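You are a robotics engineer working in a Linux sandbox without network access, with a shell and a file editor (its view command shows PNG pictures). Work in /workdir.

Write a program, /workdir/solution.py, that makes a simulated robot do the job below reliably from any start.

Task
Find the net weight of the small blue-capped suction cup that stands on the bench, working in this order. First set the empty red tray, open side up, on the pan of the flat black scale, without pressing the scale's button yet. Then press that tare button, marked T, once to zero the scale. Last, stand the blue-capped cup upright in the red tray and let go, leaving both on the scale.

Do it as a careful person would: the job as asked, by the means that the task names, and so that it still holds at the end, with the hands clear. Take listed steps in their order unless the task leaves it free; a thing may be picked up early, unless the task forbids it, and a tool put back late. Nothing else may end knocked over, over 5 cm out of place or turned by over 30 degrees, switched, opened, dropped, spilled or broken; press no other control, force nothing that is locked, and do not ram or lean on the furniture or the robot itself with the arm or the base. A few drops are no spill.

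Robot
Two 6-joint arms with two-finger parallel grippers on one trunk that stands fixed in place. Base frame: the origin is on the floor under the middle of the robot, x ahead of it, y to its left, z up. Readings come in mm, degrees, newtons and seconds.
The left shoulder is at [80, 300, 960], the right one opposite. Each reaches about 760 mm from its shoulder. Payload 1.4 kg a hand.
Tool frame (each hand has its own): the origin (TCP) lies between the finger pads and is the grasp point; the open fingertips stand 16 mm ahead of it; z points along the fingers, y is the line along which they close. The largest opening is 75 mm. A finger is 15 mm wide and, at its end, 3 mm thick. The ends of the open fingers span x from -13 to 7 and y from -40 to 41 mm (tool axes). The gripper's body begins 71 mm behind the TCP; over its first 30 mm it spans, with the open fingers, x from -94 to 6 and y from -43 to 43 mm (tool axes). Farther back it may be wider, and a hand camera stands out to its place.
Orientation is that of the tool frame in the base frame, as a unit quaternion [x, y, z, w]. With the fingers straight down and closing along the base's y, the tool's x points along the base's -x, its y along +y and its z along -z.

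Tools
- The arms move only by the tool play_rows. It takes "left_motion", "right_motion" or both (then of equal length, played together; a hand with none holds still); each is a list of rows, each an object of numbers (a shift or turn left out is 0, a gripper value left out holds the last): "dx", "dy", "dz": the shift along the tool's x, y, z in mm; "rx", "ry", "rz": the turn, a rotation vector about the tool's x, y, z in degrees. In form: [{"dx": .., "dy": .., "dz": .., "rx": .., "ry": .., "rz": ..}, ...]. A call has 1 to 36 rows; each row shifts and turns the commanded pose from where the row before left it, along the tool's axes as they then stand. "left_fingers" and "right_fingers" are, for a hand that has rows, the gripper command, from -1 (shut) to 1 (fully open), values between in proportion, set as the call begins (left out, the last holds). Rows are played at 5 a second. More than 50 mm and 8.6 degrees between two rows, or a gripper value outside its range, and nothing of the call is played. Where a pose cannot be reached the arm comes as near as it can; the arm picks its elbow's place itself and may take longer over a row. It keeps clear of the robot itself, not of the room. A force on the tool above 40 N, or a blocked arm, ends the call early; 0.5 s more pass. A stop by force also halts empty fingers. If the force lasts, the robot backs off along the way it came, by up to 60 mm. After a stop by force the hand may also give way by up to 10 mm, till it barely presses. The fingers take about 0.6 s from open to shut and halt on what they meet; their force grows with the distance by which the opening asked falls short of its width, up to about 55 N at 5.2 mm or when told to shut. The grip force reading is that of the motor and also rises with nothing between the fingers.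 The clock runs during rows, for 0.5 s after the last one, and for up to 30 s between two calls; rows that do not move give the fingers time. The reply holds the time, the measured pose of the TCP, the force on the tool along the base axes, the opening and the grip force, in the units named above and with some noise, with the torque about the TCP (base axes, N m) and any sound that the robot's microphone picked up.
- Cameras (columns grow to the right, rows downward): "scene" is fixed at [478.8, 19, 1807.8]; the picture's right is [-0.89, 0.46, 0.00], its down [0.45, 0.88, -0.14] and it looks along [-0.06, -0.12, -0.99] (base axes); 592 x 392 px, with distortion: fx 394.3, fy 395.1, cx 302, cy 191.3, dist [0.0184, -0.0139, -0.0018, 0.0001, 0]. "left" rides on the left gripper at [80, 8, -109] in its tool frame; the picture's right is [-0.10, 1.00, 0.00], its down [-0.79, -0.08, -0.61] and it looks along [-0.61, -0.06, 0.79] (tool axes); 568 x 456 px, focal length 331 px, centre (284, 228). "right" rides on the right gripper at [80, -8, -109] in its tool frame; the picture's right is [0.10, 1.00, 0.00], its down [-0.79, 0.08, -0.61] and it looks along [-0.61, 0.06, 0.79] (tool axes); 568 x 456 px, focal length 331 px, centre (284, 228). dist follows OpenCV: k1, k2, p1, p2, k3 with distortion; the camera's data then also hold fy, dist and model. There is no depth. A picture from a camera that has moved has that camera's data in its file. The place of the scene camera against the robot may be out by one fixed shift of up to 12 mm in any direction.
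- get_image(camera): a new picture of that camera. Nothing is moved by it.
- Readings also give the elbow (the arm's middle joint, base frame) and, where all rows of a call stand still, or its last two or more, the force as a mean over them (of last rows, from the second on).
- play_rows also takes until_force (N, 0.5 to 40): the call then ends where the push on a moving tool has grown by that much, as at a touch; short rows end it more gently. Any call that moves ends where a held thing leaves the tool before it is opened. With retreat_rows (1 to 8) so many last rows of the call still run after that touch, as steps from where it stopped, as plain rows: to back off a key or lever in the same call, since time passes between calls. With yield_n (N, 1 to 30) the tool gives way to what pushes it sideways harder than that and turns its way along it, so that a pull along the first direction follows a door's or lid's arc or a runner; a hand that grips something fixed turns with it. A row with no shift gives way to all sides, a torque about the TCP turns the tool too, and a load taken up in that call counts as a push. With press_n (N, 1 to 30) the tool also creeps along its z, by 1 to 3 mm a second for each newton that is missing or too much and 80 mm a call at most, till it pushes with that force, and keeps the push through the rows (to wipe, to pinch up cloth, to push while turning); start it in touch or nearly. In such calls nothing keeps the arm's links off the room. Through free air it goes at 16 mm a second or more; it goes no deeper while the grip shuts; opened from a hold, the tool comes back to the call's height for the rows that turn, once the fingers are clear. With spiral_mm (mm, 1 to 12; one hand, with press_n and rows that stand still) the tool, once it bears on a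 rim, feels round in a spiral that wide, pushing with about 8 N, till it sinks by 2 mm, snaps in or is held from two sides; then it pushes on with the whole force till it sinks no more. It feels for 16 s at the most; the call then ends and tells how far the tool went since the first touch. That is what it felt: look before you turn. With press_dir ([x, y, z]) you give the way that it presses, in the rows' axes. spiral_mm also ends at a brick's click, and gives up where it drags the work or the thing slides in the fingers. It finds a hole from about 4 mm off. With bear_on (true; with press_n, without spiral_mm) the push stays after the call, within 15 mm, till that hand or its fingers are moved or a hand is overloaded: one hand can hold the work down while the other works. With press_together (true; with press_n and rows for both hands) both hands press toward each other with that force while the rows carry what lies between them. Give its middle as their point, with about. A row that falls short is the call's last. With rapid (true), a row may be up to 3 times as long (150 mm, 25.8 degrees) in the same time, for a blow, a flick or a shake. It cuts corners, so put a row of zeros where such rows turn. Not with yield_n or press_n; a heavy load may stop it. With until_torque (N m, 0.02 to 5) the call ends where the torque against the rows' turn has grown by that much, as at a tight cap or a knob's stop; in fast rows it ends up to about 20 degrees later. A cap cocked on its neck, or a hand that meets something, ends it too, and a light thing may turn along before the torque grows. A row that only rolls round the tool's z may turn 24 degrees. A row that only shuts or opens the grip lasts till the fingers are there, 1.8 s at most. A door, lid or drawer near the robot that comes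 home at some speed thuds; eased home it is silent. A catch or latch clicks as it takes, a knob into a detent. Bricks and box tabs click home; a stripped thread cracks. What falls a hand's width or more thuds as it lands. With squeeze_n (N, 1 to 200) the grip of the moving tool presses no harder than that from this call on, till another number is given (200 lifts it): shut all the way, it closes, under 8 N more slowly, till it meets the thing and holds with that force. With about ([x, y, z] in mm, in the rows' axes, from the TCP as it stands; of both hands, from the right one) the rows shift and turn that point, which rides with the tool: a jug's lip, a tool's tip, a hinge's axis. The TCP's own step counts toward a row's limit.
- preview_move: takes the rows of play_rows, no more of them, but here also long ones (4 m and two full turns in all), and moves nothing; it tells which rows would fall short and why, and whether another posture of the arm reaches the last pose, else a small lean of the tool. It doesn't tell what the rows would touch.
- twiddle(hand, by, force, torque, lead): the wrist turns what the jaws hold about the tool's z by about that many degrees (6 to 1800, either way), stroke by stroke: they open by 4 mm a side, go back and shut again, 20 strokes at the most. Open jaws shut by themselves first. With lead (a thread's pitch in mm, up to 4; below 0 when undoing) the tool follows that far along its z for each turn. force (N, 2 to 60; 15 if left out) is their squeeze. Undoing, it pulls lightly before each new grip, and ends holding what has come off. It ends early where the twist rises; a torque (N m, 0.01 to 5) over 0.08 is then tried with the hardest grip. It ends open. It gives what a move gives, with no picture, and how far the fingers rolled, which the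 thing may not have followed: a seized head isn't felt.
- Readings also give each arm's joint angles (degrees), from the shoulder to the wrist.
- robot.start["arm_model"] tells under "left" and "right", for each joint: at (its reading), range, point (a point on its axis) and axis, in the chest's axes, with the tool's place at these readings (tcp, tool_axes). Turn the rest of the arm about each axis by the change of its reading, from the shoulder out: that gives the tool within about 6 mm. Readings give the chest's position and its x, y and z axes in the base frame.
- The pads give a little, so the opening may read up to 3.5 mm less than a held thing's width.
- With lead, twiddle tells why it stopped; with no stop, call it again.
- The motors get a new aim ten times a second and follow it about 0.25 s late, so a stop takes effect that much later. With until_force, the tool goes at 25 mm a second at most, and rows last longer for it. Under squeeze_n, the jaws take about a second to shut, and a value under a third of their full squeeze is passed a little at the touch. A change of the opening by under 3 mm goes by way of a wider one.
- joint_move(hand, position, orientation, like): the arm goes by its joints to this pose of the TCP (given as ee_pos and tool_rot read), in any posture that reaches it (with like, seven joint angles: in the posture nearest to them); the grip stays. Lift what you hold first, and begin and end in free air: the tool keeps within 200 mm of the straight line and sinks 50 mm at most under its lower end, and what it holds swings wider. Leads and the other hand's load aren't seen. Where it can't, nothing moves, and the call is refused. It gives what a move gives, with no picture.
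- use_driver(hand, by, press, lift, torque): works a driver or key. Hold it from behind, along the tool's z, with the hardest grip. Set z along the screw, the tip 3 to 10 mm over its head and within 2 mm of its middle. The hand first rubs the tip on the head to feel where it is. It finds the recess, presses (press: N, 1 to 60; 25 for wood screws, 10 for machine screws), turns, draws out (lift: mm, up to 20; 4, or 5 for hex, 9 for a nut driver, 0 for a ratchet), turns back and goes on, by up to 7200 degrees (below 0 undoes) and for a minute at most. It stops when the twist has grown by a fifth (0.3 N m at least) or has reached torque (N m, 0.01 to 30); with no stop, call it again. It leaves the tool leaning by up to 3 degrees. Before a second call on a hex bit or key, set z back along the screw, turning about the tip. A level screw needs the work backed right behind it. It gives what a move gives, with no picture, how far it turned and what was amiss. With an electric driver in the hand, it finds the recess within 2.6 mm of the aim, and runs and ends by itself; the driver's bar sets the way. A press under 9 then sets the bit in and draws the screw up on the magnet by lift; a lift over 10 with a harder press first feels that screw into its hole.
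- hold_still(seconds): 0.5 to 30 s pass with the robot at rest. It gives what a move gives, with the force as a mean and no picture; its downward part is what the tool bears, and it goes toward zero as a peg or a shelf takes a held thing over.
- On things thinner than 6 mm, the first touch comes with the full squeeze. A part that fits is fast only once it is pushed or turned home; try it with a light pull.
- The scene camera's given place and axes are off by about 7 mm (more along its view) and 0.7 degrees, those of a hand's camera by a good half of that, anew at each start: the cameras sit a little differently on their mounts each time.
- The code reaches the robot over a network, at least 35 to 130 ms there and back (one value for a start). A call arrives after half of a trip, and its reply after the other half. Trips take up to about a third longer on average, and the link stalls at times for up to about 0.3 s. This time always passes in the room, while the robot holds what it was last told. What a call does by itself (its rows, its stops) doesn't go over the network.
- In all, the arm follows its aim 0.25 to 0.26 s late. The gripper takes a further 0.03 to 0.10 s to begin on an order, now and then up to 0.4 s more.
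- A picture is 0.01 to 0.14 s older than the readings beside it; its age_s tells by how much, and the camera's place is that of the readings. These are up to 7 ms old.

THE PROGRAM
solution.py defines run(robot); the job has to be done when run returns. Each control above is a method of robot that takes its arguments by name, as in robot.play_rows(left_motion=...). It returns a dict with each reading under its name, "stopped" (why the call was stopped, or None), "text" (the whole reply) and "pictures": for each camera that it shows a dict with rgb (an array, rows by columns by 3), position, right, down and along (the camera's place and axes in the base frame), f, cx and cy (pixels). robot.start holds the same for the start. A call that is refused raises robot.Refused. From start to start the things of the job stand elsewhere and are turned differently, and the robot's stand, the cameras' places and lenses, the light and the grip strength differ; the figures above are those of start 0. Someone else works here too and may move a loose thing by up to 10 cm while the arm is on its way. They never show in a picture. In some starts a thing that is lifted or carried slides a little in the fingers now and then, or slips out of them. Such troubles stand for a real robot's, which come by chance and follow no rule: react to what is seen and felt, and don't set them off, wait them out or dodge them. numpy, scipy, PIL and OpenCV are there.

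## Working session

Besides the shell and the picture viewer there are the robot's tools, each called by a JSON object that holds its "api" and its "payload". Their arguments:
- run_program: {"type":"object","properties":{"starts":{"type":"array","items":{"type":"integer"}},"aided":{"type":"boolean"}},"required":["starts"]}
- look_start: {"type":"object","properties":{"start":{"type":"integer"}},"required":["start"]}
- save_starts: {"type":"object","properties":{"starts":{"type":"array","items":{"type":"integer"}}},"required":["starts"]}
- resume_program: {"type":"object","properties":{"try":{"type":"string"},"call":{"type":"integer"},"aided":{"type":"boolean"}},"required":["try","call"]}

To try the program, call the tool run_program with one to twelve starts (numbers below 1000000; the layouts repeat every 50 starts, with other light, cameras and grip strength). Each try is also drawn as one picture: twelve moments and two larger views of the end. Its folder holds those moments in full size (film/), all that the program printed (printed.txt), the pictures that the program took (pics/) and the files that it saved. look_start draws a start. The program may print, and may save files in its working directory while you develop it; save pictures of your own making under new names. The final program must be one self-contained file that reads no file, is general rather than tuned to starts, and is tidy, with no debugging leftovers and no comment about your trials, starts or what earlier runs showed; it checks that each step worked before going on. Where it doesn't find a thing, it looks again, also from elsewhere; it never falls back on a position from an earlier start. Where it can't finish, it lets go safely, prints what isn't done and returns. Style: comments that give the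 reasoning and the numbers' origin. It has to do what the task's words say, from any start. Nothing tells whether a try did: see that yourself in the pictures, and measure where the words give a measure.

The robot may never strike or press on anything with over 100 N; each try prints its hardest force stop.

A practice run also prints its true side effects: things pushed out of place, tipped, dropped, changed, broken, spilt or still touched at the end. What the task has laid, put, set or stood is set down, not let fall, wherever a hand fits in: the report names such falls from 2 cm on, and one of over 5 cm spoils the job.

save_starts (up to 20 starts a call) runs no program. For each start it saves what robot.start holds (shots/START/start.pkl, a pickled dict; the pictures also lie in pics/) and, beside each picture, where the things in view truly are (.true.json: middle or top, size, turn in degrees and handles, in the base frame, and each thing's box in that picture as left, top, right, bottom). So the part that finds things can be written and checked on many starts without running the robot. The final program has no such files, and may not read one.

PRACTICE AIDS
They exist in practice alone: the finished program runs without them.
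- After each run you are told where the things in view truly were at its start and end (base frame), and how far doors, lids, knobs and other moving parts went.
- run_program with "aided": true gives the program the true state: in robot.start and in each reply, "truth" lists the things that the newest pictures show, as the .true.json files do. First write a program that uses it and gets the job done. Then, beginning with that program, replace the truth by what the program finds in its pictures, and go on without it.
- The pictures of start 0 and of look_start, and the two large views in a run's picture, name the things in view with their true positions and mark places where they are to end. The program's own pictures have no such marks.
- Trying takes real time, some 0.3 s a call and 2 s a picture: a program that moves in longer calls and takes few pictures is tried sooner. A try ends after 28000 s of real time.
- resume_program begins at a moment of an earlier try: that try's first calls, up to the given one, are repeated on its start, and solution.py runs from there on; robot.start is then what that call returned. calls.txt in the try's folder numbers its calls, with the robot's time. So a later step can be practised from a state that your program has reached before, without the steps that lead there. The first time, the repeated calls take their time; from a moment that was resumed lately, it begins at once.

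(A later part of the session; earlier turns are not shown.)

```bash
cd /workdir; ls -la . dev runs; wc -l dev/*.py
```

```text
.:
total 40
drwxr-xr-x  7 agent agent 4096 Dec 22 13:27 .
drwxr-xr-x 22 root  root  4096 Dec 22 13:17 ..
drwxr-xr-x  2 agent agent 4096 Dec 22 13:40 dev
drwxr-xr-x  2 agent agent 4096 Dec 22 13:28 pics
drwxr-xr-x  4 agent agent 4096 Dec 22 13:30 runs
drwxr-xr-x 42 agent agent 4096 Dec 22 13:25 shots
-rw-r--r--  1 agent agent 6031 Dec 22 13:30 solution.py
drwxr-xr-x  3 agent agent 4096 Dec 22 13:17 start0
-rw-r--r--  1 agent agent  939 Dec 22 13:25 summ.py

dev:
total 132
drwxr-xr-x 2 agent agent  4096 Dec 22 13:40 .
drwxr-xr-x 7 agent agent  4096 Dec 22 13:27 ..
-rw-r--r-- 1 agent agent  1771 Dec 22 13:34 cal1.py
-rw-r--r-- 1 agent agent  2099 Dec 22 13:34 cal2.py
-rw-r--r-- 1 agent agent  2386 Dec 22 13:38 cal3.py
-rw-r--r-- 1 agent agent  1614 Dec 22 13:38 cal4.py
-rw-r--r-- 1 agent agent  2081 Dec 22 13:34 common.py
-rw-r--r-- 1 agent agent  1569 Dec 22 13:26 kin.py
-rw-r--r-- 1 agent agent   835 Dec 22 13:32 lag.py
-rw-r--r-- 1 agent agent  6028 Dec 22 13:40 p1_base.py
-rw-r--r-- 1 agent agent  8184 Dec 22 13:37 p2_vision.py
-rw-r--r-- 1 agent agent  3584 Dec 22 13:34 p3_handcam.py
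-rw-r--r-- 1 agent agent  5240 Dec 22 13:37 p4_scene.py
-rw-r--r-- 1 agent agent  4498 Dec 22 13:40 p5_close.py
-rw-r--r-- 1 agent agent  9799 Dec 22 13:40 p6_arm.py
-rw-r--r-- 1 agent agent 10316 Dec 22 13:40 p7_plan.py
-rw-r--r-- 1 agent agent  2670 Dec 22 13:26 probe1.py
-rw-r--r-- 1 agent agent  2774 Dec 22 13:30 probe2.py
-rw-r--r-- 1 agent agent  1688 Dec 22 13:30 probelib.py
-rw-r--r-- 1 agent agent   606 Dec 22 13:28 sheet.py
-rw-r--r-- 1 agent agent   838 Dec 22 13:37 t2.py
-rw-r--r-- 1 agent agent  1416 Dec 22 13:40 t_plan.py
-rw-r--r-- 1 agent agent   669 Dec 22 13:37 t_scene.py
-rw-r--r-- 1 agent agent  1156 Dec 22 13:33 tips.py
-rw-r--r-- 1 agent agent  1844 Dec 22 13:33 tips2.py

runs:
total 16
drwxr-xr-x 4 agent agent 4096 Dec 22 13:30 .
drwxr-xr-x 7 agent agent 4096 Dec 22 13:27 ..
drwxr-xr-x 4 agent agent 4096 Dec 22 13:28 003_start0
drwxr-xr-x 4 agent agent 4096 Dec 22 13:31 004_start17
   27 dev/cal1.py
   31 dev/cal2.py
   36 dev/cal3.py
   24 dev/cal4.py
   36 dev/common.py
   34 dev/kin.py
   14 dev/lag.py
  163 dev/p1_base.py
  169 dev/p2_vision.py
   62 dev/p3_handcam.py
   81 dev/p4_scene.py
   85 dev/p5_close.py
  181 dev/p6_arm.py
  200 dev/p7_plan.py
   47 dev/probe1.py
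   51 dev/probe2.py
   33 dev/probelib.py
   11 dev/sheet.py
   13 dev/t2.py
   26 dev/t_plan.py
    9 dev/t_scene.py
   19 dev/tips.py
   35 dev/tips2.py
 1387 total
```

```bash
cd /workdir/dev; cat p1_base.py p2_vision.py
```

```text
"""Net weight of the suction cup: tray onto the scale, tare, cup into the tray.

The scene camera (good to about 20 mm) tells where things are and checks each
step. The arm's readings are off by several degrees, so every grip and the
press are aimed with the hand's own camera, which sees the thing and the
fingertips together. Lengths are in mm, angles in degrees unless said otherwise.
"""
import itertools

import cv2
import numpy as np
from scipy.spatial.transform import Rotation

UP = np.array([0.0, 0.0, 1.0])

# ---- The bench and the things on it, as measured -------------------------
BENCH_Z = 820.0
BENCH_EDGE_X = 370.0
TRAVEL_Z = BENCH_Z + 120  # fingertips well over the tallest stack, the cup in the tray on the scale
CARRY_GAP = 18.0  # under a carried thing: the arm may sag by a centimetre

# Tray frame: origin in the middle of its underside, x along the short side.
TRAY_HALF = np.array([73.0, 103.0])  # over the lip, which stands out 3 mm
TRAY_HEIGHT = 28.0
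TRAY_FLOOR = 4.0

# Scale frame: origin in the middle of its top, x from the display to the pan.
SCALE_HALF = np.array([110.0, 85.0])
SCALE_HEIGHT = 18.0
PAN = np.array([18.0, 0.0, 0.0])
BUTTON = np.array([-86.0, -55.0, 3.0])
DISPLAY_MIDDLE = np.array([-88.0, 0.0, 0.5])
DISPLAY_HALF = np.array([12.2, 30.2])

# Cup frame: origin under the skirt, z up through the cap and its stud.
SKIRT_RADIUS = 18.0
CAP_RADIUS = 14.0
CAP_MIDDLE = np.array([0.0, 0.0, 19.0])
CUP_HEIGHT = 43.0


class Unfinished(Exception):
    """A step cannot be done; the text says why."""


class Upset(Exception):
    """Things are not as the step expected: it has to look again and start anew."""


# ---- Geometry ------------------------------------------------------------
def xyz(x=0.0, y=0.0, z=0.0):
    return np.stack(np.broadcast_arrays(x, y, z), axis=-1).astype(float)


def turn(x=0.0, y=0.0, z=0.0):
    """Rotation matrices of rotation vectors."""
    vectors = xyz(x, y, z)
    return Rotation.from_rotvec(vectors.reshape(-1, 3), degrees=True).as_matrix().reshape(vectors.shape + (3,))


def turn_vector(R):
    return Rotation.from_matrix(R).as_rotvec(degrees=True)


def unit(v):
    return v / np.linalg.norm(v, axis=-1, keepdims=True)


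def wrap(angle, period=360.0):
    return (angle + period / 2) % period - period / 2


def bearing(v):
    return np.degrees(np.arctan2(v[..., 1], v[..., 0]))


def flat_distance(a, b):
    return np.linalg.norm(np.asarray(a)[..., :2] - np.asarray(b)[..., :2], axis=-1)


class Pose:
    """A frame, or an array of them: origin p, axes in the columns of R. `a @ b` chains two."""

    def __init__(self, p=(0, 0, 0), R=np.eye(3)):
        shape = np.broadcast_shapes(np.shape(p)[:-1], np.shape(R)[:-2])
        self.p, self.R = np.zeros(shape + (3,)) + p, np.zeros(shape + (3, 3)) + R

    @staticmethod
    def join(poses):
        return Pose(np.vstack([a.p.reshape(-1, 3) for a in poses]), np.vstack([a.R.reshape(-1, 3, 3) for a in poses]))

    def __getitem__(self, index):
        return Pose(self.p[index], self.R[index])

    def __matmul__(self, other):
        return Pose(self.p + (self.R @ other.p[..., None])[..., 0], self.R @ other.R)

    def at(self, points):
        """Where a point, or a list of points, given in this frame lies outside it."""
        if np.ndim(points) == 1:
            return self.p + self.R @ np.asarray(points, float)
        return self.p[..., None, :] + np.asarray(points, float) @ np.swapaxes(self.R, -1, -2)

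    def inverse(self):
        back = Pose(R=np.swapaxes(self.R, -1, -2))
        return back @ Pose(-self.p)

    def shifted(self, by):
        return Pose(self.p + by, self.R)

    def levelled(self, z):
        """The same place and heading, flat at height z."""
        return Pose(xyz(self.p[..., 0], self.p[..., 1], z), turn(z=self.yaw))

    @property
    def yaw(self):
        # From the y axis, which stays level when a hand leans forward.
        return wrap(bearing(self.R[..., 1]) - 90)

    @property
    def tilt(self):
        return np.degrees(np.arccos(np.clip(self.R[..., 2, 2], -1, 1)))


def hand_axes(heading, lean, roll=0.0):
    """Tool axes with the fingers down, then swung forward by `lean` and to the left by `roll`."""
    return turn(z=heading) @ turn(x=roll) @ turn(y=-np.asarray(lean)) @ np.diag([-1.0, 1.0, -1.0])


def grid(*axes):
    """Every combination of the given values, as one flat array for each."""
    return [a.ravel() for a in np.meshgrid(*axes, indexing="ij")]


def rounded_ring(half, radius, z, spacing=12.0):
    """Points round a level rectangle with rounded corners."""
    points = []
    for start, sign in zip((0, 90, 180, 270), ((1, 1), (-1, 1), (-1, -1), (1, -1))):
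        a = np.radians(start + np.linspace(0, 90, 7))
        points += list((np.asarray(half) - radius) * sign + radius * np.c_[np.cos(a), np.sin(a)])
    ring = np.vstack([np.linspace(a, b, int(np.ceil(np.linalg.norm(b - a) / spacing - 1e-6)), endpoint=False)
                      for a, b in zip(points, points[1:] + points[:1])])
    return np.c_[ring, np.full(len(ring), z)]


def circle(radius, z):
    return rounded_ring((radius, radius), radius, z)


def box_distance(frame, half, points):
    """Level distance of points from a frame's rectangle, below 0 inside it."""
    over = np.abs((np.asarray(points) - frame.p) @ turn(z=frame.yaw))[..., :2] - half
    return np.linalg.norm(np.maximum(over, 0), axis=-1) + np.minimum(over.max(axis=-1), 0)


# Outlines for fitting, as convex parts: the tray's lip and tub, the cup's blue cap.
TRAY_SHAPE = [np.vstack([rounded_ring(TRAY_HALF - inset, 19.5 - inset / 2, z, 20) for inset, z in part])
              for part in ([(0, 28), (0, 23.5)], [(2.5, 24), (7.7, 6), (9.5, 1.8), (14, 0)])]
CAP_SHAPE = [np.vstack([circle(CAP_RADIUS - inset, z) for inset, z in ((1.7, 10.4), (0, 12.1), (0, 26.8), (0.8, 27.6))])]
TRAY_RIM = rounded_ring(TRAY_HALF, 19.5, TRAY_HEIGHT, 20)
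DISPLAY_CORNERS = DISPLAY_MIDDLE + np.array([(-1, -1, 0), (-1, 1, 0), (1, 1, 0), (1, -1, 0)]) * [*DISPLAY_HALF, 0]


# ---- Pictures ------------------------------------------------------------
class View:
    """A picture with its camera. `hidden` marks the pixels that tell nothing."""

    def __init__(self, picture):
        self.rgb = np.asarray(picture["rgb"], np.float32)
        self.position = np.array(picture["position"], float)
        self.axes = np.array([picture[k] for k in ("right", "down", "along")], float)
        self.focal = np.array([picture["f"], picture.get("fy", picture["f"])], float)
        self.centre = np.array([picture["cx"], picture["cy"]]) - 0.5
        self.dist = np.array(picture.get("dist", np.zeros(5)), float)
        self.hidden = np.ones(self.rgb.shape[:2], np.uint8)
        self.hidden[3:-3, 3:-3] = 0

    def depth(self, points):
        return (points - self.position) @ self.axes[2]

    def project(self, points):
        local = (np.asarray(points) - self.position) @ self.axes.T
        x, y = np.moveaxis(local[..., :2] / np.maximum(local[..., 2:], 1.0), -1, 0)
        k1, k2, p1, p2, k3 = self.dist
        r2 = np.minimum(x * x + y * y, 2.0)  # the lens model folds over far outside the picture
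        gain = 1 + r2 * (k1 + r2 * (k2 + r2 * k3))
        return np.stack([x * gain + 2 * p1 * x * y + p2 * (r2 + 2 * x * x),
                         y * gain + 2 * p2 * x * y + p1 * (r2 + 2 * y * y)], -1) * self.focal + self.centre

    def rays(self, pixels):
        seen = (np.asarray(pixels, float).reshape(-1, 1, 2) - self.centre) / self.focal
        ideal = cv2.undistortPoints(seen, np.eye(3), self.dist)[:, 0]
        return unit(np.c_[ideal, np.ones(len(ideal))] @ self.axes)

    def on_level(self, pixels, z):
        rays = self.rays(pixels)
        return self.position + rays * (z - self.position[2]) / np.minimum(rays[:, 2:], -1e-3)

    def outline(self, points):
        """Pixels round the convex hull of the points that lie ahead of the camera."""
        pixels = self.project(points[self.depth(points) > 12])
        if len(pixels) < 3:
            return np.array([[-9.0, -9.0], [-8.0, -9.0], [-8.0, -8.0]])
        return pixels[cv2.convexHull(pixels.astype(np.float32), returnPoints=False)[:, 0]]

    def silhouette(self, points):
        mask = np.zeros_like(self.hidden)
        return cv2.fillPoly(mask, [np.round(self.outline(points) * 8).astype(np.int32)], 1, shift=3)


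def sample(image, pixels, outside=0.0):
    """Values of an image at pixels (any shape, last axis column and row)."""
    grid = np.ascontiguousarray(pixels, np.float32)
    flat = grid.reshape(-1, grid.shape[-2], 2)
    values = cv2.remap(image.astype(np.float32), flat, None, cv2.INTER_LINEAR, borderValue=(outside,) * 3)
    return values.reshape(grid.shape[:-1] + image.shape[2:])


def blobs(mask, least):
    """The connected parts of a mask with at least so many pixels, largest first."""
    count, labels, stats, _ = cv2.connectedComponentsWithStats(mask.astype(np.uint8))
    order = sorted(range(1, count), key=lambda i: -stats[i, cv2.CC_STAT_AREA])
    return [(labels == i).astype(np.uint8) for i in order if stats[i, cv2.CC_STAT_AREA] >= least]


def contour(mask):
    return max(cv2.findContours(mask, cv2.RETR_EXTERNAL, cv2.CHAIN_APPROX_NONE)[0], key=len)[:, 0]


def centroid(mask):
    return np.argwhere(mask).mean(axis=0)[::-1]


def snap_to_edge(image, points, normals, span=3.0):
    """Slide points along their normals to where the image falls most steeply."""
    steps = np.arange(-span, span + 0.1, 0.5)
    fall = -np.diff(sample(image, points[:, None] + steps[:, None] * normals[:, None]), axis=1)
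    weight = np.maximum(fall - 0.5 * fall.max(axis=1, keepdims=True), 1e-6)
    return points + normals * (weight @ (steps[1:] - 0.25) / weight.sum(axis=1))[:, None]


def edge_points(view, mask, strength):
    """Up to 250 points of a blob's edge, to a fraction of a pixel, where nothing hides it."""
    points = contour(mask).astype(float)
    along = unit(np.roll(points, -3, 0) - np.roll(points, 3, 0) + 1e-6)
    normals = np.c_[-along[:, 1], along[:, 0]]
    free = np.flatnonzero(sample(cv2.dilate(view.hidden, np.ones((5, 5))), points) == 0)
    free = free[::len(free) // 250 + 1]
    return snap_to_edge(strength, points[free], normals[free]) if len(free) else points[:0]


def red_parts(view):
    """Mask and strength of the tray's red.

    Wood is yellower. In the shade the red must be deep, to leave out its glow
    on the bench; in the light it may be pink with glare.
    """
    r, g, b = np.moveaxis(cv2.GaussianBlur(view.rgb, (0, 0), 0.7), -1, 0)
    least = np.interp(r, [0, 60, 140, 200, 255], [22, 36, 80, 62, 40])
    return (r - g - np.abs(g - b) > least) & (view.hidden == 0), r - g


def blue_parts(view):
    """Mask and strength of the cap's blue; the drawers' blue is greener and duller."""
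    r, g, b = np.moveaxis(cv2.GaussianBlur(view.rgb, (0, 0), 0.7), -1, 0)
    return (b - r > 0.3 * b + 12) & (b - g > 0.17 * b + 5) & (view.hidden == 0), b - r


def outside_by(outline, pixels):
    """Distance of pixels from a convex outline, below 0 inside it."""
    along = unit(np.roll(outline, -1, 0) - outline + 1e-9)
    normals = np.c_[along[:, 1], -along[:, 0]]
    return (pixels @ normals.T - (outline * normals).sum(axis=1)).max(axis=1)


def fit_pose(misfit, guess, pivot, doubt):
    """The pose near `guess` that makes misfit(pose), in pixels, least; and that misfit.

    `doubt` tells how far the guess may be off in place, height, tilt (about
    the pivot) and heading. It settles what a partial view leaves open.
    """
    def pose_of(v):
        tilt = turn(v[3], v[4], 0)
        return Pose(pivot + tilt @ (guess.p + v[:3] - pivot), tilt @ guess.R @ turn(z=v[5]))

    spreads = np.repeat(doubt, [2, 1, 2, 1])
    v = np.zeros(6)
    # Gauss-Newton; misfits beyond `soft` pixels count less and less.
    for soft in (60, 40, 30, 20, 15, 10, 7, 5, 3, 2, 1.5, 1, 1, 1, 1, 1):
        error = misfit(pose_of(v))
        slope = np.array([misfit(pose_of(v + step)) - error for step in np.eye(6) * 0.01]).T / 0.01
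        # Edge points are good to half a pixel but share their errors: all count as 16.
        weight = min(1, 16 / len(error)) / max(0.5, soft / 4) ** 2 / (1 + (error / soft) ** 2)
        step = -np.linalg.solve(slope.T * weight @ slope + np.diag(1 / spreads ** 2 + 1e-4),
                                slope.T @ (weight * error) + v / spreads ** 2)
        v += step / max(1, np.abs(step / [40, 40, 40, 15, 15, 15]).max())
    return pose_of(v), misfit(pose_of(v))


def fit_outline(view, edge, shape, guess, pivot, doubt):
    """Fit a shape, given as a list of convex parts, to points of its outline."""
    def misfit(pose):
        return np.min([outside_by(view.outline(pose.at(part)), edge) for part in shape], axis=0)

    return fit_pose(misfit, guess, pivot, doubt)


def display_corners(view):
    """Each pale four-sided patch on a dark ground: its corners, in the picture's clockwise order."""
    green = cv2.GaussianBlur(view.rgb[..., 1], (0, 0), 0.7)
    found = []
    for level in range(70, 240, 20):
        for blob in blobs(green > level, 200):
            edge = contour(blob)
            hull = cv2.convexHull(edge)
            quad = cv2.approxPolyDP(hull, 0.03 * cv2.arcLength(hull, True), True)[:, 0].astype(float)
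            if len(quad) != 4 or view.hidden[edge[:, 1], edge[:, 0]].any() or blob.sum() < 0.55 * cv2.contourArea(hull):
                continue
            for _ in range(2):
                lines = []
                for a, b in zip(quad, np.roll(quad, -1, 0)):
                    normals = np.tile(unit(b - a)[::-1] * (1, -1), (20, 1))
                    points = snap_to_edge(green, a + np.linspace(0.12, 0.88, 20)[:, None] * (b - a), normals)
                    dx, dy, x, y = cv2.fitLine(points.astype(np.float32), cv2.DIST_HUBER, 0.3, 0.01, 0.01)[:, 0]
                    lines.append([dy, -dx, dx * y - dy * x])
                meet = np.cross(np.roll(lines, 1, 0), lines).astype(float)
                quad = meet[:, :2] / (meet[:, 2:] + 1e-9)
            if all(np.linalg.norm(quad.mean(axis=0) - other.mean(axis=0)) > 1 for other in found):
                found.append(quad)
    return found
```

```bash
cd /workdir/dev; cat p3_handcam.py p4_scene.py p5_close.py
```

```text
class HandCamera:
    """A hand's camera, whose seat on its mount is found from the open fingertips."""

    # The right camera as drawn, in tool axes; the left one is its mirror image.
    PLACE = np.array([80.1, -7.85, -108.8])
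    AXES = np.array([[0.0976, 0.9952, 0.0], [-0.7871, 0.0772, -0.612], [-0.6091, 0.0597, 0.7909]])
    # The open fingertips' near corners: in tool axes, in that camera's picture,
    # and each finger's outline round that pixel.
    TIPS = np.array([[5.8, -38.6, 16.0], [5.3, 39.9, 16.0]])
    TIP_PIXELS = np.array([[195.0, 180.0], [374.0, 196.0]])
    TIP_OUTLINES = np.array([[(-55, 54.5), (-34.4, 38.4), (-2.5, 0.3), (3.9, 1.5), (4.6, 26), (0.5, 60)],
                             [(-10.6, 60), (-10.2, 20.6), (-3.5, 1), (2.7, 0.7), (33, 41.5), (50, 57.5)]])
    CLEAR_TIP = 0.7  # a finger before the pale bench scores over 1, clutter under 0.6

    def __init__(self, side):
        self.mirror = np.array([1, -1 if side == "left" else 1, 1])
        self.tip_pixels = self.TIP_PIXELS.copy()
        self.tip_scores = np.full(2, self.CLEAR_TIP)
        self.place = self.PLACE

    @property
    def seated(self):
        return self.tip_scores.min() > self.CLEAR_TIP

    def find_seat(self, view):
        """Keep the clearest sight of each open fingertip, and put the camera where it sees both so."""
        grey = np.log(cv2.GaussianBlur(view.rgb.max(axis=2), (0, 0), 1) + 40)[:, ::self.mirror[1]]
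        slopes = [cv2.Sobel(grey, cv2.CV_32F, 1, 0), cv2.Sobel(grey, cv2.CV_32F, 0, 1)]
        slopes = [s / np.sqrt(np.hypot(*slopes) + 0.1) for s in slopes]
        for i, (pixel, outline) in enumerate(zip(self.TIP_PIXELS, self.TIP_OUTLINES)):
            sides = []
            for a, b in zip(outline, outline[1:]):
                dx, dy = unit(b - a).astype(np.float32)
                outward = dy * slopes[0] - dx * slopes[1]
                sides.append(np.mean([cv2.getRectSubPix(outward, (71, 71), tuple(pixel + a + t * (b - a)))
                                      for t in np.linspace(0.05, 0.95, 10)], axis=0))
            score = (np.mean(sides, axis=0) + np.min(sides, axis=0)) / 2
            _, best, _, at = cv2.minMaxLoc(cv2.resize(score, None, fx=5, fy=5, interpolation=cv2.INTER_CUBIC))
            if best > self.tip_scores[i]:
                self.tip_scores[i], self.tip_pixels[i] = best, pixel + (np.array(at) - 2) / 5 - 35
        if self.seated:
            rays = unit(np.c_[(self.tip_pixels - view.centre) / view.focal, [1, 1]] @ self.AXES)
            across = [np.eye(3) - np.outer(ray, ray) for ray in rays]
            self.place = np.linalg.solve(sum(across), sum(a @ tip for a, tip in zip(across, self.TIPS)))

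    def view(self, picture, tool, opening):
        """The picture in the frame of the arm's readings, with the gripper masked out."""
        view = View(picture)
        if opening > 74.5:
            self.find_seat(view)
        view.position = tool.at(self.place * self.mirror)
        view.axes = (self.AXES * self.mirror * [[self.mirror[1]], [1], [1]]) @ tool.R.T
        half = opening / 2
        parts = [list(itertools.product((-94, 7), (-75, 75), (-56, -95)))]
        for s in (-1, 1):  # each finger is a wedge: z, forward edge and thickness at three heights
            parts.append([(x, s * (half + y), z) for z, front, thick in ((16, -6, 3), (-10, -26, 11), (-56, -60, 27))
                          for x in (front, 7) for y in (0, thick)])
        for part in parts:
            view.hidden |= cv2.dilate(view.silhouette(tool.at(part)), np.ones((7, 7)))
        return view


# ---- The scene camera ----------------------------------------------------
class Scene(View):
    """The overhead picture, with a plan view of the part of the bench within reach."""

    CELL = 4.0
    ORIGIN = np.array([280.0, -760.0])
    CELLS = (175, 380)

    def __init__(self, picture):
        super().__init__(picture)
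        cells = self.ORIGIN + self.CELL * np.moveaxis(np.indices(self.CELLS), 0, -1)
        self.plan_pixels = self.project(np.dstack([cells, np.full(self.CELLS, BENCH_Z + SCALE_HEIGHT)]))
        self.plan_seen = sample(self.hidden, self.plan_pixels, 1) == 0
        # Most of what lies ahead is bare bench, so the median is its colour in this light.
        ahead = self.plan_seen & (cells[..., 0] > BENCH_EDGE_X + 30)
        bench = np.median(sample(self.rgb, self.plan_pixels)[ahead], axis=0)
        r, g, b = np.moveaxis(np.log((cv2.GaussianBlur(self.rgb, (0, 0), 0.7) + 5) / (bench + 5)), -1, 0)
        # 1 on the pale green of bench and display; 0 on what is dark, or grey with glare.
        self.paleness = np.clip(1.15 + np.minimum(g, 0) + 14 * np.minimum(g - (r + b) / 2, 0), 0, 1)
        self.red, self.redness = red_parts(self)
        self.bare = (np.abs(g) < 0.42) & (np.abs(g - r) < 0.09) & (np.abs(g - b) < 0.12)

    def scale(self):
        """The scale's frame: a dark slab of its size on the bench, with a pale display at one end."""
        body = np.vstack([rounded_ring(SCALE_HALF - inset, 15, 0) for inset in (5, 42, 65)])
        border = rounded_ring(SCALE_HALF + 12, 30, 0)
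        display = DISPLAY_MIDDLE + np.array([(x, y, 0) for x in (-7, 0, 7) for y in (-25, -20, 20, 25)])
        plan = np.where(self.plan_seen, sample(np.maximum(self.paleness, self.red), self.plan_pixels), 0.5).astype(np.float32)
        best = (0.0, None)
        for yaw in range(-180, 180, 4):
            kernel = np.zeros((81, 81), np.float32)
            for points, weight in ((body, -2), (border, 1), (display, 1)):
                cells = np.round(points @ turn(z=yaw).T / self.CELL).astype(int) + 40
                np.add.at(kernel, (cells[:, 0], cells[:, 1]), weight / len(points))
            _, score, _, at = cv2.minMaxLoc(cv2.filter2D(plan, -1, kernel, borderType=cv2.BORDER_REPLICATE))
            if score > best[0]:
                place = self.ORIGIN + self.CELL * np.array(at[::-1])
                best = (score, Pose([*place, BENCH_Z + SCALE_HEIGHT], turn(z=yaw)))
        score, pose = best
        self.score = score
        if score < 0.85:  # 2 is a perfect match; the dark tray, having no display, stays below
            return None
        slab = [rounded_ring(SCALE_HALF - inset, 20, z) for inset, z in ((0, -1), (3, -15))]
        for span in (4, 2.5):
            pixels = self.project(pose.at(slab[0]))
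            outward = unit(self.project(pose.at(slab[0] + np.cross(np.gradient(slab[0], axis=0), UP))) - pixels)
            edge = snap_to_edge(-self.rgb[..., 1], pixels, outward, span)[sample(self.hidden, pixels, 1) == 0]
            pose, _ = fit_outline(self, edge, [np.vstack(slab)], pose, pose.p, (20, 0.01, 0.01, 10))
        return pose.levelled(BENCH_Z + SCALE_HEIGHT)

    def area(self, blob, z):
        """A blob's size in mm^2 if it lies at height z."""
        return blob.sum() * (self.depth(self.on_level(centroid(blob), z))[0] / self.focal[0]) ** 2

    def tray(self, z=BENCH_Z, guess=None):
        """The tray's frame if its underside is at height z; a guess also gives its tilt."""
        pieces = [b for b in blobs(self.red, 40) if self.area(b, z) > 2500]  # a stop button has under 2000
        if not pieces:
            return None
        edge = np.vstack([edge_points(self, piece, self.redness) for piece in pieces]).astype(np.float32)
        edge = edge[outside_by(cv2.convexHull(edge)[:, 0], edge) > -2]  # drop bites taken out by an arm
        middle, _, angle = cv2.minAreaRect(self.on_level(edge, z + TRAY_HEIGHT)[:, :2].astype(np.float32))
        guesses = [guess] if guess else [Pose([*middle, z], turn(z=angle + extra)) for extra in (0, 90)]
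        fits = [fit_outline(self, edge, TRAY_SHAPE, g, g.p, (200, 0.01, 0.01, 90)) for g in guesses]
        pose, misfit = max(fits, key=lambda fit: np.mean(np.abs(fit[1]) < 1.5))
        return pose if np.mean(np.abs(misfit) < 2.5) > 0.6 else None

    def cups(self, z=BENCH_Z):
        """Places of the blue caps of the cup's size, if they stand at height z."""
        places = []
        for blob in blobs(cv2.morphologyEx(blue_parts(self)[0].astype(np.uint8), cv2.MORPH_CLOSE, np.ones((3, 3))), 12):
            place = self.on_level(centroid(blob), z + CAP_MIDDLE[2])[0] - CAP_MIDDLE
            # The control box's blue button has white all round it, not bench or tray.
            ground = sample(self.bare | self.red | (self.paleness < 0.2), self.project(place + circle(32, 0))).mean()
            plump = blob.sum() > 1.3 * cv2.minEnclosingCircle(contour(blob))[1] ** 2
            if 200 < self.area(blob, z) < 1100 and plump and ground > 0.3 and place[0] > BENCH_EDGE_X - 30:
                places.append(place)
            self.dbg = getattr(self, 'dbg', []) + [(place[:2].round().tolist(), int(self.area(blob, z)), round(float(ground), 2))]
        return places


# ---- Close looks with a hand camera --------------------------------------
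def close_tray(view, guess, pivot, doubt):
    """The tray's frame from its red outline, or None."""
    mask, strength = red_parts(view)
    near = cv2.dilate(view.silhouette(guess.at(np.vstack(TRAY_SHAPE))), np.ones((41, 41)))
    pieces = [b for b in blobs(mask, 400) if (b & near).any()]
    if not pieces:
        return None
    edge = np.vstack([edge_points(view, piece, strength) for piece in pieces])
    hull = cv2.convexHull(np.vstack([contour(piece) for piece in pieces]))[:, 0]
    edge = edge[outside_by(hull, edge) > -12]  # glare eats bays into the mask
    if len(edge) < 60:
        return None
    pose, misfit = fit_outline(view, edge, TRAY_SHAPE, guess, pivot, doubt)
    return pose if np.mean(np.abs(misfit) < 2) > 0.65 else None


def close_cup(view, guess, pivot, doubt):
    """The cup's frame from the outline of its blue cap, or None."""
    mask, strength = blue_parts(view)
    cap = guess.at(CAP_MIDDLE)
    # The stud may cut the cap's picture in two; closing joins the halves.
    joined = cv2.morphologyEx(mask.astype(np.uint8), cv2.MORPH_CLOSE, np.ones((7, 7)))
    offers = [(view.on_level(centroid(b), cap[2])[0] - cap, b) for b in blobs(joined, 200)]
    for shift, blob in sorted(offers, key=lambda offer: np.linalg.norm(offer[0]))[:3]:
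        edge = edge_points(view, blob, strength)
        if len(edge) < 40 or np.linalg.norm(shift) > 160:
            continue
        edge = edge[outside_by(cv2.convexHull(edge.astype(np.float32))[:, 0], edge) > -1]  # not the stud's notch
        pose, misfit = fit_outline(view, edge, CAP_SHAPE, guess.shifted(shift * (doubt[0] > 50)), pivot, doubt)
        if np.mean(np.abs(misfit) < 1.2) > 0.75:
            return pose
    return None


def face_of_scale(view, scale, middle, half, pixel):
    """A patch of the scale's top as its user reads it, `pixel` mm to a pixel."""
    x, y = np.meshgrid(*(np.arange(h, -h - 1e-6, -pixel) for h in half), indexing="ij")
    return sample(view.rgb[..., 1], view.project(scale.at((middle + xyz(x, y)).reshape(-1, 3))).reshape(*x.shape, 2))


def close_scale(view, guess, pivot, doubt):
    """The scale's frame from the display's corners and the T on its button, or None."""
    letter = np.zeros((29, 29), np.float32)  # 8 mm wide, 9.5 mm high, at 0.5 mm a pixel
    letter[5:9, 6:23] = letter[5:24, 12:17] = 1
    letter = cv2.GaussianBlur(letter, (0, 0), 1)
    expected = view.project(guess.at(DISPLAY_CORNERS))
    best = (1.5, None)
    for quad in display_corners(view):
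        quad = min((np.roll(quad, k, 0) for k in range(4)), key=lambda q: np.std(q - expected, axis=0).sum())
        pose, misfit = fit_pose(lambda p: (view.project(p.at(DISPLAY_CORNERS)) - quad).ravel(), guess, pivot, doubt)
        if np.abs(misfit).max() > 2.5:
            continue
        patch = face_of_scale(view, pose, BUTTON, (13, 13), 0.5)
        _, match, _, (column, row) = cv2.minMaxLoc(cv2.matchTemplate(patch, letter, cv2.TM_CCOEFF_NORMED))
        if match < 0.55:
            continue
        marks = np.vstack([quad, view.project(pose.at(BUTTON + xyz(12 - row, 12 - column) * 0.5))])
        model = np.vstack([DISPLAY_CORNERS, BUTTON])
        pose, misfit = fit_pose(lambda p: (view.project(p.at(model)) - marks).ravel(), guess, pivot, doubt)
        if np.abs(misfit).max() < best[0]:
            best = (np.abs(misfit).max(), pose)
    return best[1]


def glyph(mask):
    """A character's shape, stretched to a common size and scaled for correlation."""
    x, y, w, h = cv2.boundingRect(mask)
    shape = cv2.GaussianBlur(cv2.resize(mask[y:y + h, x:x + w].astype(np.float32), (20, 30)), (0, 0), 1)
    return unit((shape - shape.mean()).ravel() + 1e-9)


def read_display(view, scale):
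    """The grams shown, or None. The display writes a whole number and a g."""
    face = face_of_scale(view, scale, DISPLAY_MIDDLE, DISPLAY_HALF - 1, 0.2)
    marks = sorted(blobs(face < (np.percentile(face, 3) + np.percentile(face, 70)) / 2, 120), key=cv2.boundingRect)
    digits = [glyph(cv2.putText(np.zeros((130, 110), np.uint8), str(d), (15, 105), cv2.FONT_HERSHEY_SIMPLEX, 4, 1, 15))
              for d in range(10)]
    text = ""
    for mark in marks[:-1]:
        _, _, width, height = cv2.boundingRect(mark)
        text += "-" if height < 30 else "1" if width < 0.5 * height else str(np.argmax(np.dot(digits, glyph(mark))))
    return int(text) if text.removeprefix("-").isdigit() else None
```

```bash
cd /workdir/dev; cat p6_arm.py
```

```text
# ---- An arm --------------------------------------------------------------
class Arm:
    """One arm with its gripper and camera. Poses are in the frame of its own readings."""

    FULL_OPENING = 75.0
    # Most mm and degrees in one row (a row may have 50 and 8.6).
    FAST, CARRY, GENTLE = (36.0, 6.0), (20.0, 4.0), (8.0, 2.5)

    def __init__(self, robot, side):
        self.robot, self.side = robot, side
        self.camera = HandCamera(side)
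        model = robot.start["arm_model"][side]
        chest = Pose(robot.start["chest position"], np.transpose(robot.start["chest axes"]))
        self.base, shoulder, _, elbow, wrist, roll, spin = chest.at(model["point"])
        tool = chest @ Pose(model["tcp"], np.transpose(model["tool_axes"]))
        hub = spin + tool.R[:, 2] * ((roll - spin) @ tool.R[:, 2])  # where the last two axes meet
        self.shoulder = (flat_distance(shoulder, self.base), shoulder[2])
        self.links = np.linalg.norm([elbow - shoulder, wrist - elbow, hub - wrist], axis=1)
        self.hub = tool.inverse().at(hub)
        self.wrist_stop = self.joints(tool)[3] + model["range"][4][1] - model["at"][4]
        self.spin_stop = model["range"][6][1]
        self.read(robot.start)
        self.command = self.tool
        # Friction leaves each joint short of its aim by about this much; refined on the way.
        self.slack = np.array([0.2, 0.65, 0.65, 0.35, 0.3, 0.3])
        self.loaded, self.sag = False, np.zeros(6)
        # The turn that makes level things look tilted in the readings (with the arm
        # pointing ahead), and how much too high they look. None until first seen.
        self.skew, self.rise = None, 0.0
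        outward = 55 if side == "left" else -55
        self.rest = Pose([*(self.base + turn(z=outward) @ [250, 0, 0])[:2], BENCH_Z + 180], hand_axes(outward / 2, 10))

    def read(self, reply):
        self.tool = Pose(reply[f"{self.side}_ee_pos"], Rotation.from_quat(reply[f"{self.side}_tool_rot"]).as_matrix())
        self.opening = reply[f"{self.side}_gripper_width"]

    # Kinematics: a turning base, three parallel joints, then roll and spin about the hub.
    def solve(self, tool):
        """Joint angles for tool poses, and how many mm of reach each leaves over."""
        upper, fore, last = self.links
        hub = tool.at(self.hub)
        swing = bearing(hub - self.base)
        m = turn(z=-swing) @ tool.R @ np.diag([-1.0, 1.0, -1.0])
        pitch = -np.arctan2(m[..., 0, 2], m[..., 2, 2])
        roll, spin = -np.arcsin(np.clip(m[..., 1, 2], -1, 1)), np.arctan2(m[..., 1, 0], m[..., 1, 1])
        out = flat_distance(hub, self.base) - self.shoulder[0] - last * np.sin(pitch)
        up = hub[..., 2] - self.shoulder[1] + last * np.cos(pitch)
        span = np.hypot(out, up)
        elbow = np.arccos(np.clip((span ** 2 - upper ** 2 - fore ** 2) / (2 * upper * fore), -1, 0.99))
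        shoulder = np.arctan2(out, up) - np.arctan2(fore * np.sin(elbow), upper + fore * np.cos(elbow))
        angles = np.degrees([shoulder, elbow, np.pi - shoulder - elbow - pitch, roll, spin])
        return np.stack([swing, *angles], axis=-1), upper + fore - span

    def joints(self, tool):
        return self.solve(tool)[0]

    def forward(self, joints):
        swing, shoulder, elbow, wrist, roll, spin = np.moveaxis(joints, -1, 0)
        slopes = np.radians(np.stack([shoulder, shoulder + elbow, shoulder + elbow + wrist], axis=-1))
        hub = xyz(self.shoulder[0] + np.sin(slopes) @ self.links, 0, self.shoulder[1] + np.cos(slopes) @ self.links)
        axes = turn(y=shoulder + elbow + wrist - 180) @ turn(x=roll) @ turn(z=spin) @ np.diag([-1.0, 1.0, -1.0])
        return Pose([*self.base[:2], 0], turn(z=swing)) @ Pose(hub, axes) @ Pose(-self.hub)

    def leeway(self, tool):
        """How far, in mm, poses stay inside what the arm can do; a degree at the wrist is about 4 mm."""
        joints, spare = self.solve(tool)
        _, _, elbow, wrist, roll, spin = np.moveaxis(joints, -1, 0)
        return np.min([spare - 5, 4 * (150 - elbow), 4 * (self.wrist_stop - 2 - wrist),
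                       4 * (75 - np.abs(roll)), 4 * (self.spin_stop - 4 - np.abs(spin))], axis=0)

    # Motion
    def play(self, rows, **options):
        for first in range(0, len(rows), 36):
            reply = self.robot.play_rows(**{f"{self.side}_motion": rows[first:first + 36]}, **options)
            self.read(reply)
            if reply["stopped"]:
                self.command = self.tool  # as the robot does after a stop
                raise Upset(reply["stopped"])

    def follow(self, poses, pace, touching=False):
        """Go through poses, by the joints between them, easing in and out.

        Each joint is aimed past its goal by its slack, so that friction leaves
        it on the goal. Moves in free air teach that slack, or a load's sag.
        """
        knots = self.joints(Pose.join([self.tool, poses]))
        between = np.linspace(0, len(knots) - 1, 8 * len(knots))
        dense = np.stack([np.interp(between, range(len(knots)), k) for k in knots.T], axis=-1)
        path = self.forward(dense)
        steps = path[:-1].inverse() @ path[1:]
        effort = np.cumsum([0, *np.max([np.linalg.norm(steps.p, axis=1) / pace[0],
                                        np.linalg.norm(turn_vector(steps.R), axis=1) / pace[1]], axis=0)])
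        speed = np.convolve(np.ones(int(effort[-1]) + 1), np.ones(3))
        marks = effort[-1] * np.cumsum(speed) / speed.sum()
        lead, before, rows = self.joints(self.command) - knots[0] - self.sag, knots[0], []
        for joints in np.stack([np.interp(marks, effort, d) for d in dense.T], axis=-1):
            lead, before = np.clip(lead + 6 * (joints - before), -self.slack, self.slack), joints
            rows += self.rows_to(self.forward(joints + lead + self.sag))
        self.play(rows)
        miss = np.clip(knots[-1] - self.joints(self.tool), -1, 1) * (not touching)
        if self.loaded:
            self.sag = np.clip(self.sag + 0.6 * miss, -1.5, 1.5)
        else:
            self.slack = np.clip(self.slack + 0.35 * miss * lead / self.slack, 0.05, 1.5)

    def rows_to(self, aim):
        """Rows that take the commanded pose to `aim`."""
        step = self.command.inverse() @ aim
        spin = turn_vector(step.R)
        count = int(max(np.linalg.norm(step.p) / 48, np.linalg.norm(spin) / 8.3)) + 1
        self.command = aim
        return [dict(zip(("dx", "dy", "dz", "rx", "ry", "rz"),
                         (np.r_[step.p @ turn(*spin * i / count), spin] / count).tolist())) for i in range(count)]

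    def straight(self, goal, pace=GENTLE, touching=False):
        share = np.linspace(0, 1, 7)[1:, None]
        spin = turn_vector(self.tool.R.T @ goal.R) * share
        self.follow(Pose(self.tool.p + share * (goal.p - self.tool.p), self.tool.R @ turn(*spin.T)), pace, touching)

    def settle(self, goal, within, pace=GENTLE):
        """Go straight to a pose and make up for what the soft joints miss."""
        for _ in range(4):
            self.straight(goal, pace)
            if (np.abs(goal.p - self.tool.p) < within).all():
                break

    def set_fingers(self, opening, **options):
        """Open or shut the fingers and give them the time that this takes."""
        fingers = {f"{self.side}_fingers": 2 * opening / self.FULL_OPENING - 1}
        self.play([{"dx": 0.0}] * (4 if opening else 7), **fingers, **options)

    def within_reach(self, pose):
        """The pose, drawn in toward the shoulder as far as is needed to reach it."""
        inward = unit((self.base - pose.p) * [1, 1, 0])
        options = pose.shifted(np.arange(0, 150, 5)[:, None] * inward)
        return options[np.argmax(np.minimum(self.leeway(options), 3))]

    def rise_clear(self):
        """Straight up off the work, then on to a height where nothing on the bench is in the way."""
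        if self.tool.p[2] < TRAVEL_Z - 15:
            lifts = np.linspace(0, TRAVEL_Z - self.tool.p[2], 7)[1:]
            self.follow(Pose.join([self.within_reach(self.tool.shifted(UP * lift)) for lift in lifts]), self.CARRY)

    def travel(self, goal):
        self.rise_clear()
        if self.opening < self.FULL_OPENING - 1:
            self.set_fingers(self.FULL_OPENING)
        self.follow(self.within_reach(goal.shifted(UP * max(0, TRAVEL_Z - goal.p[2]))), self.FAST)

    def park(self):
        """Out of the scene camera's sight of the bench, and out of the other arm's way."""
        if np.linalg.norm(self.tool.p - self.rest.p) > 30:
            self.travel(self.rest)

    # Sight
    def view(self):
        picture = self.robot.get_image(camera=self.side)["pictures"][self.side]
        return self.camera.view(picture, self.tool, self.opening)

    def skew_at(self, tool):
        """The readings' error of attitude at tool poses. It sits in the joints, so it swings with the arm."""
        if self.skew is None:
            return np.eye(3)
        swing = turn(z=self.joints(tool)[..., 0])
        return swing @ self.skew @ np.swapaxes(swing, -1, -2)

    def as_read(self, tool):
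        """What the readings must show for the tool to be truly at these poses."""
        return Pose(tool.p + UP * self.rise, self.skew_at(tool) @ tool.R)

    def as_seen(self, thing):
        """Where a thing that truly has this frame appears from here."""
        return Pose(self.tool.p + UP * self.rise, self.skew_at(self.tool)) @ Pose(-self.tool.p) @ thing

    def learn_level(self, seen, z):
        """Take the readings' errors from how a thing looks that truly stands level at height z."""
        swing = turn(z=self.joints(self.tool)[0])
        self.skew = turn(*np.degrees(np.cross(UP, seen.R[:, 2] @ swing)))
        self.rise = self.tool.p[2] - z - (self.tool.p - seen.p) @ seen.R[:, 2]
```

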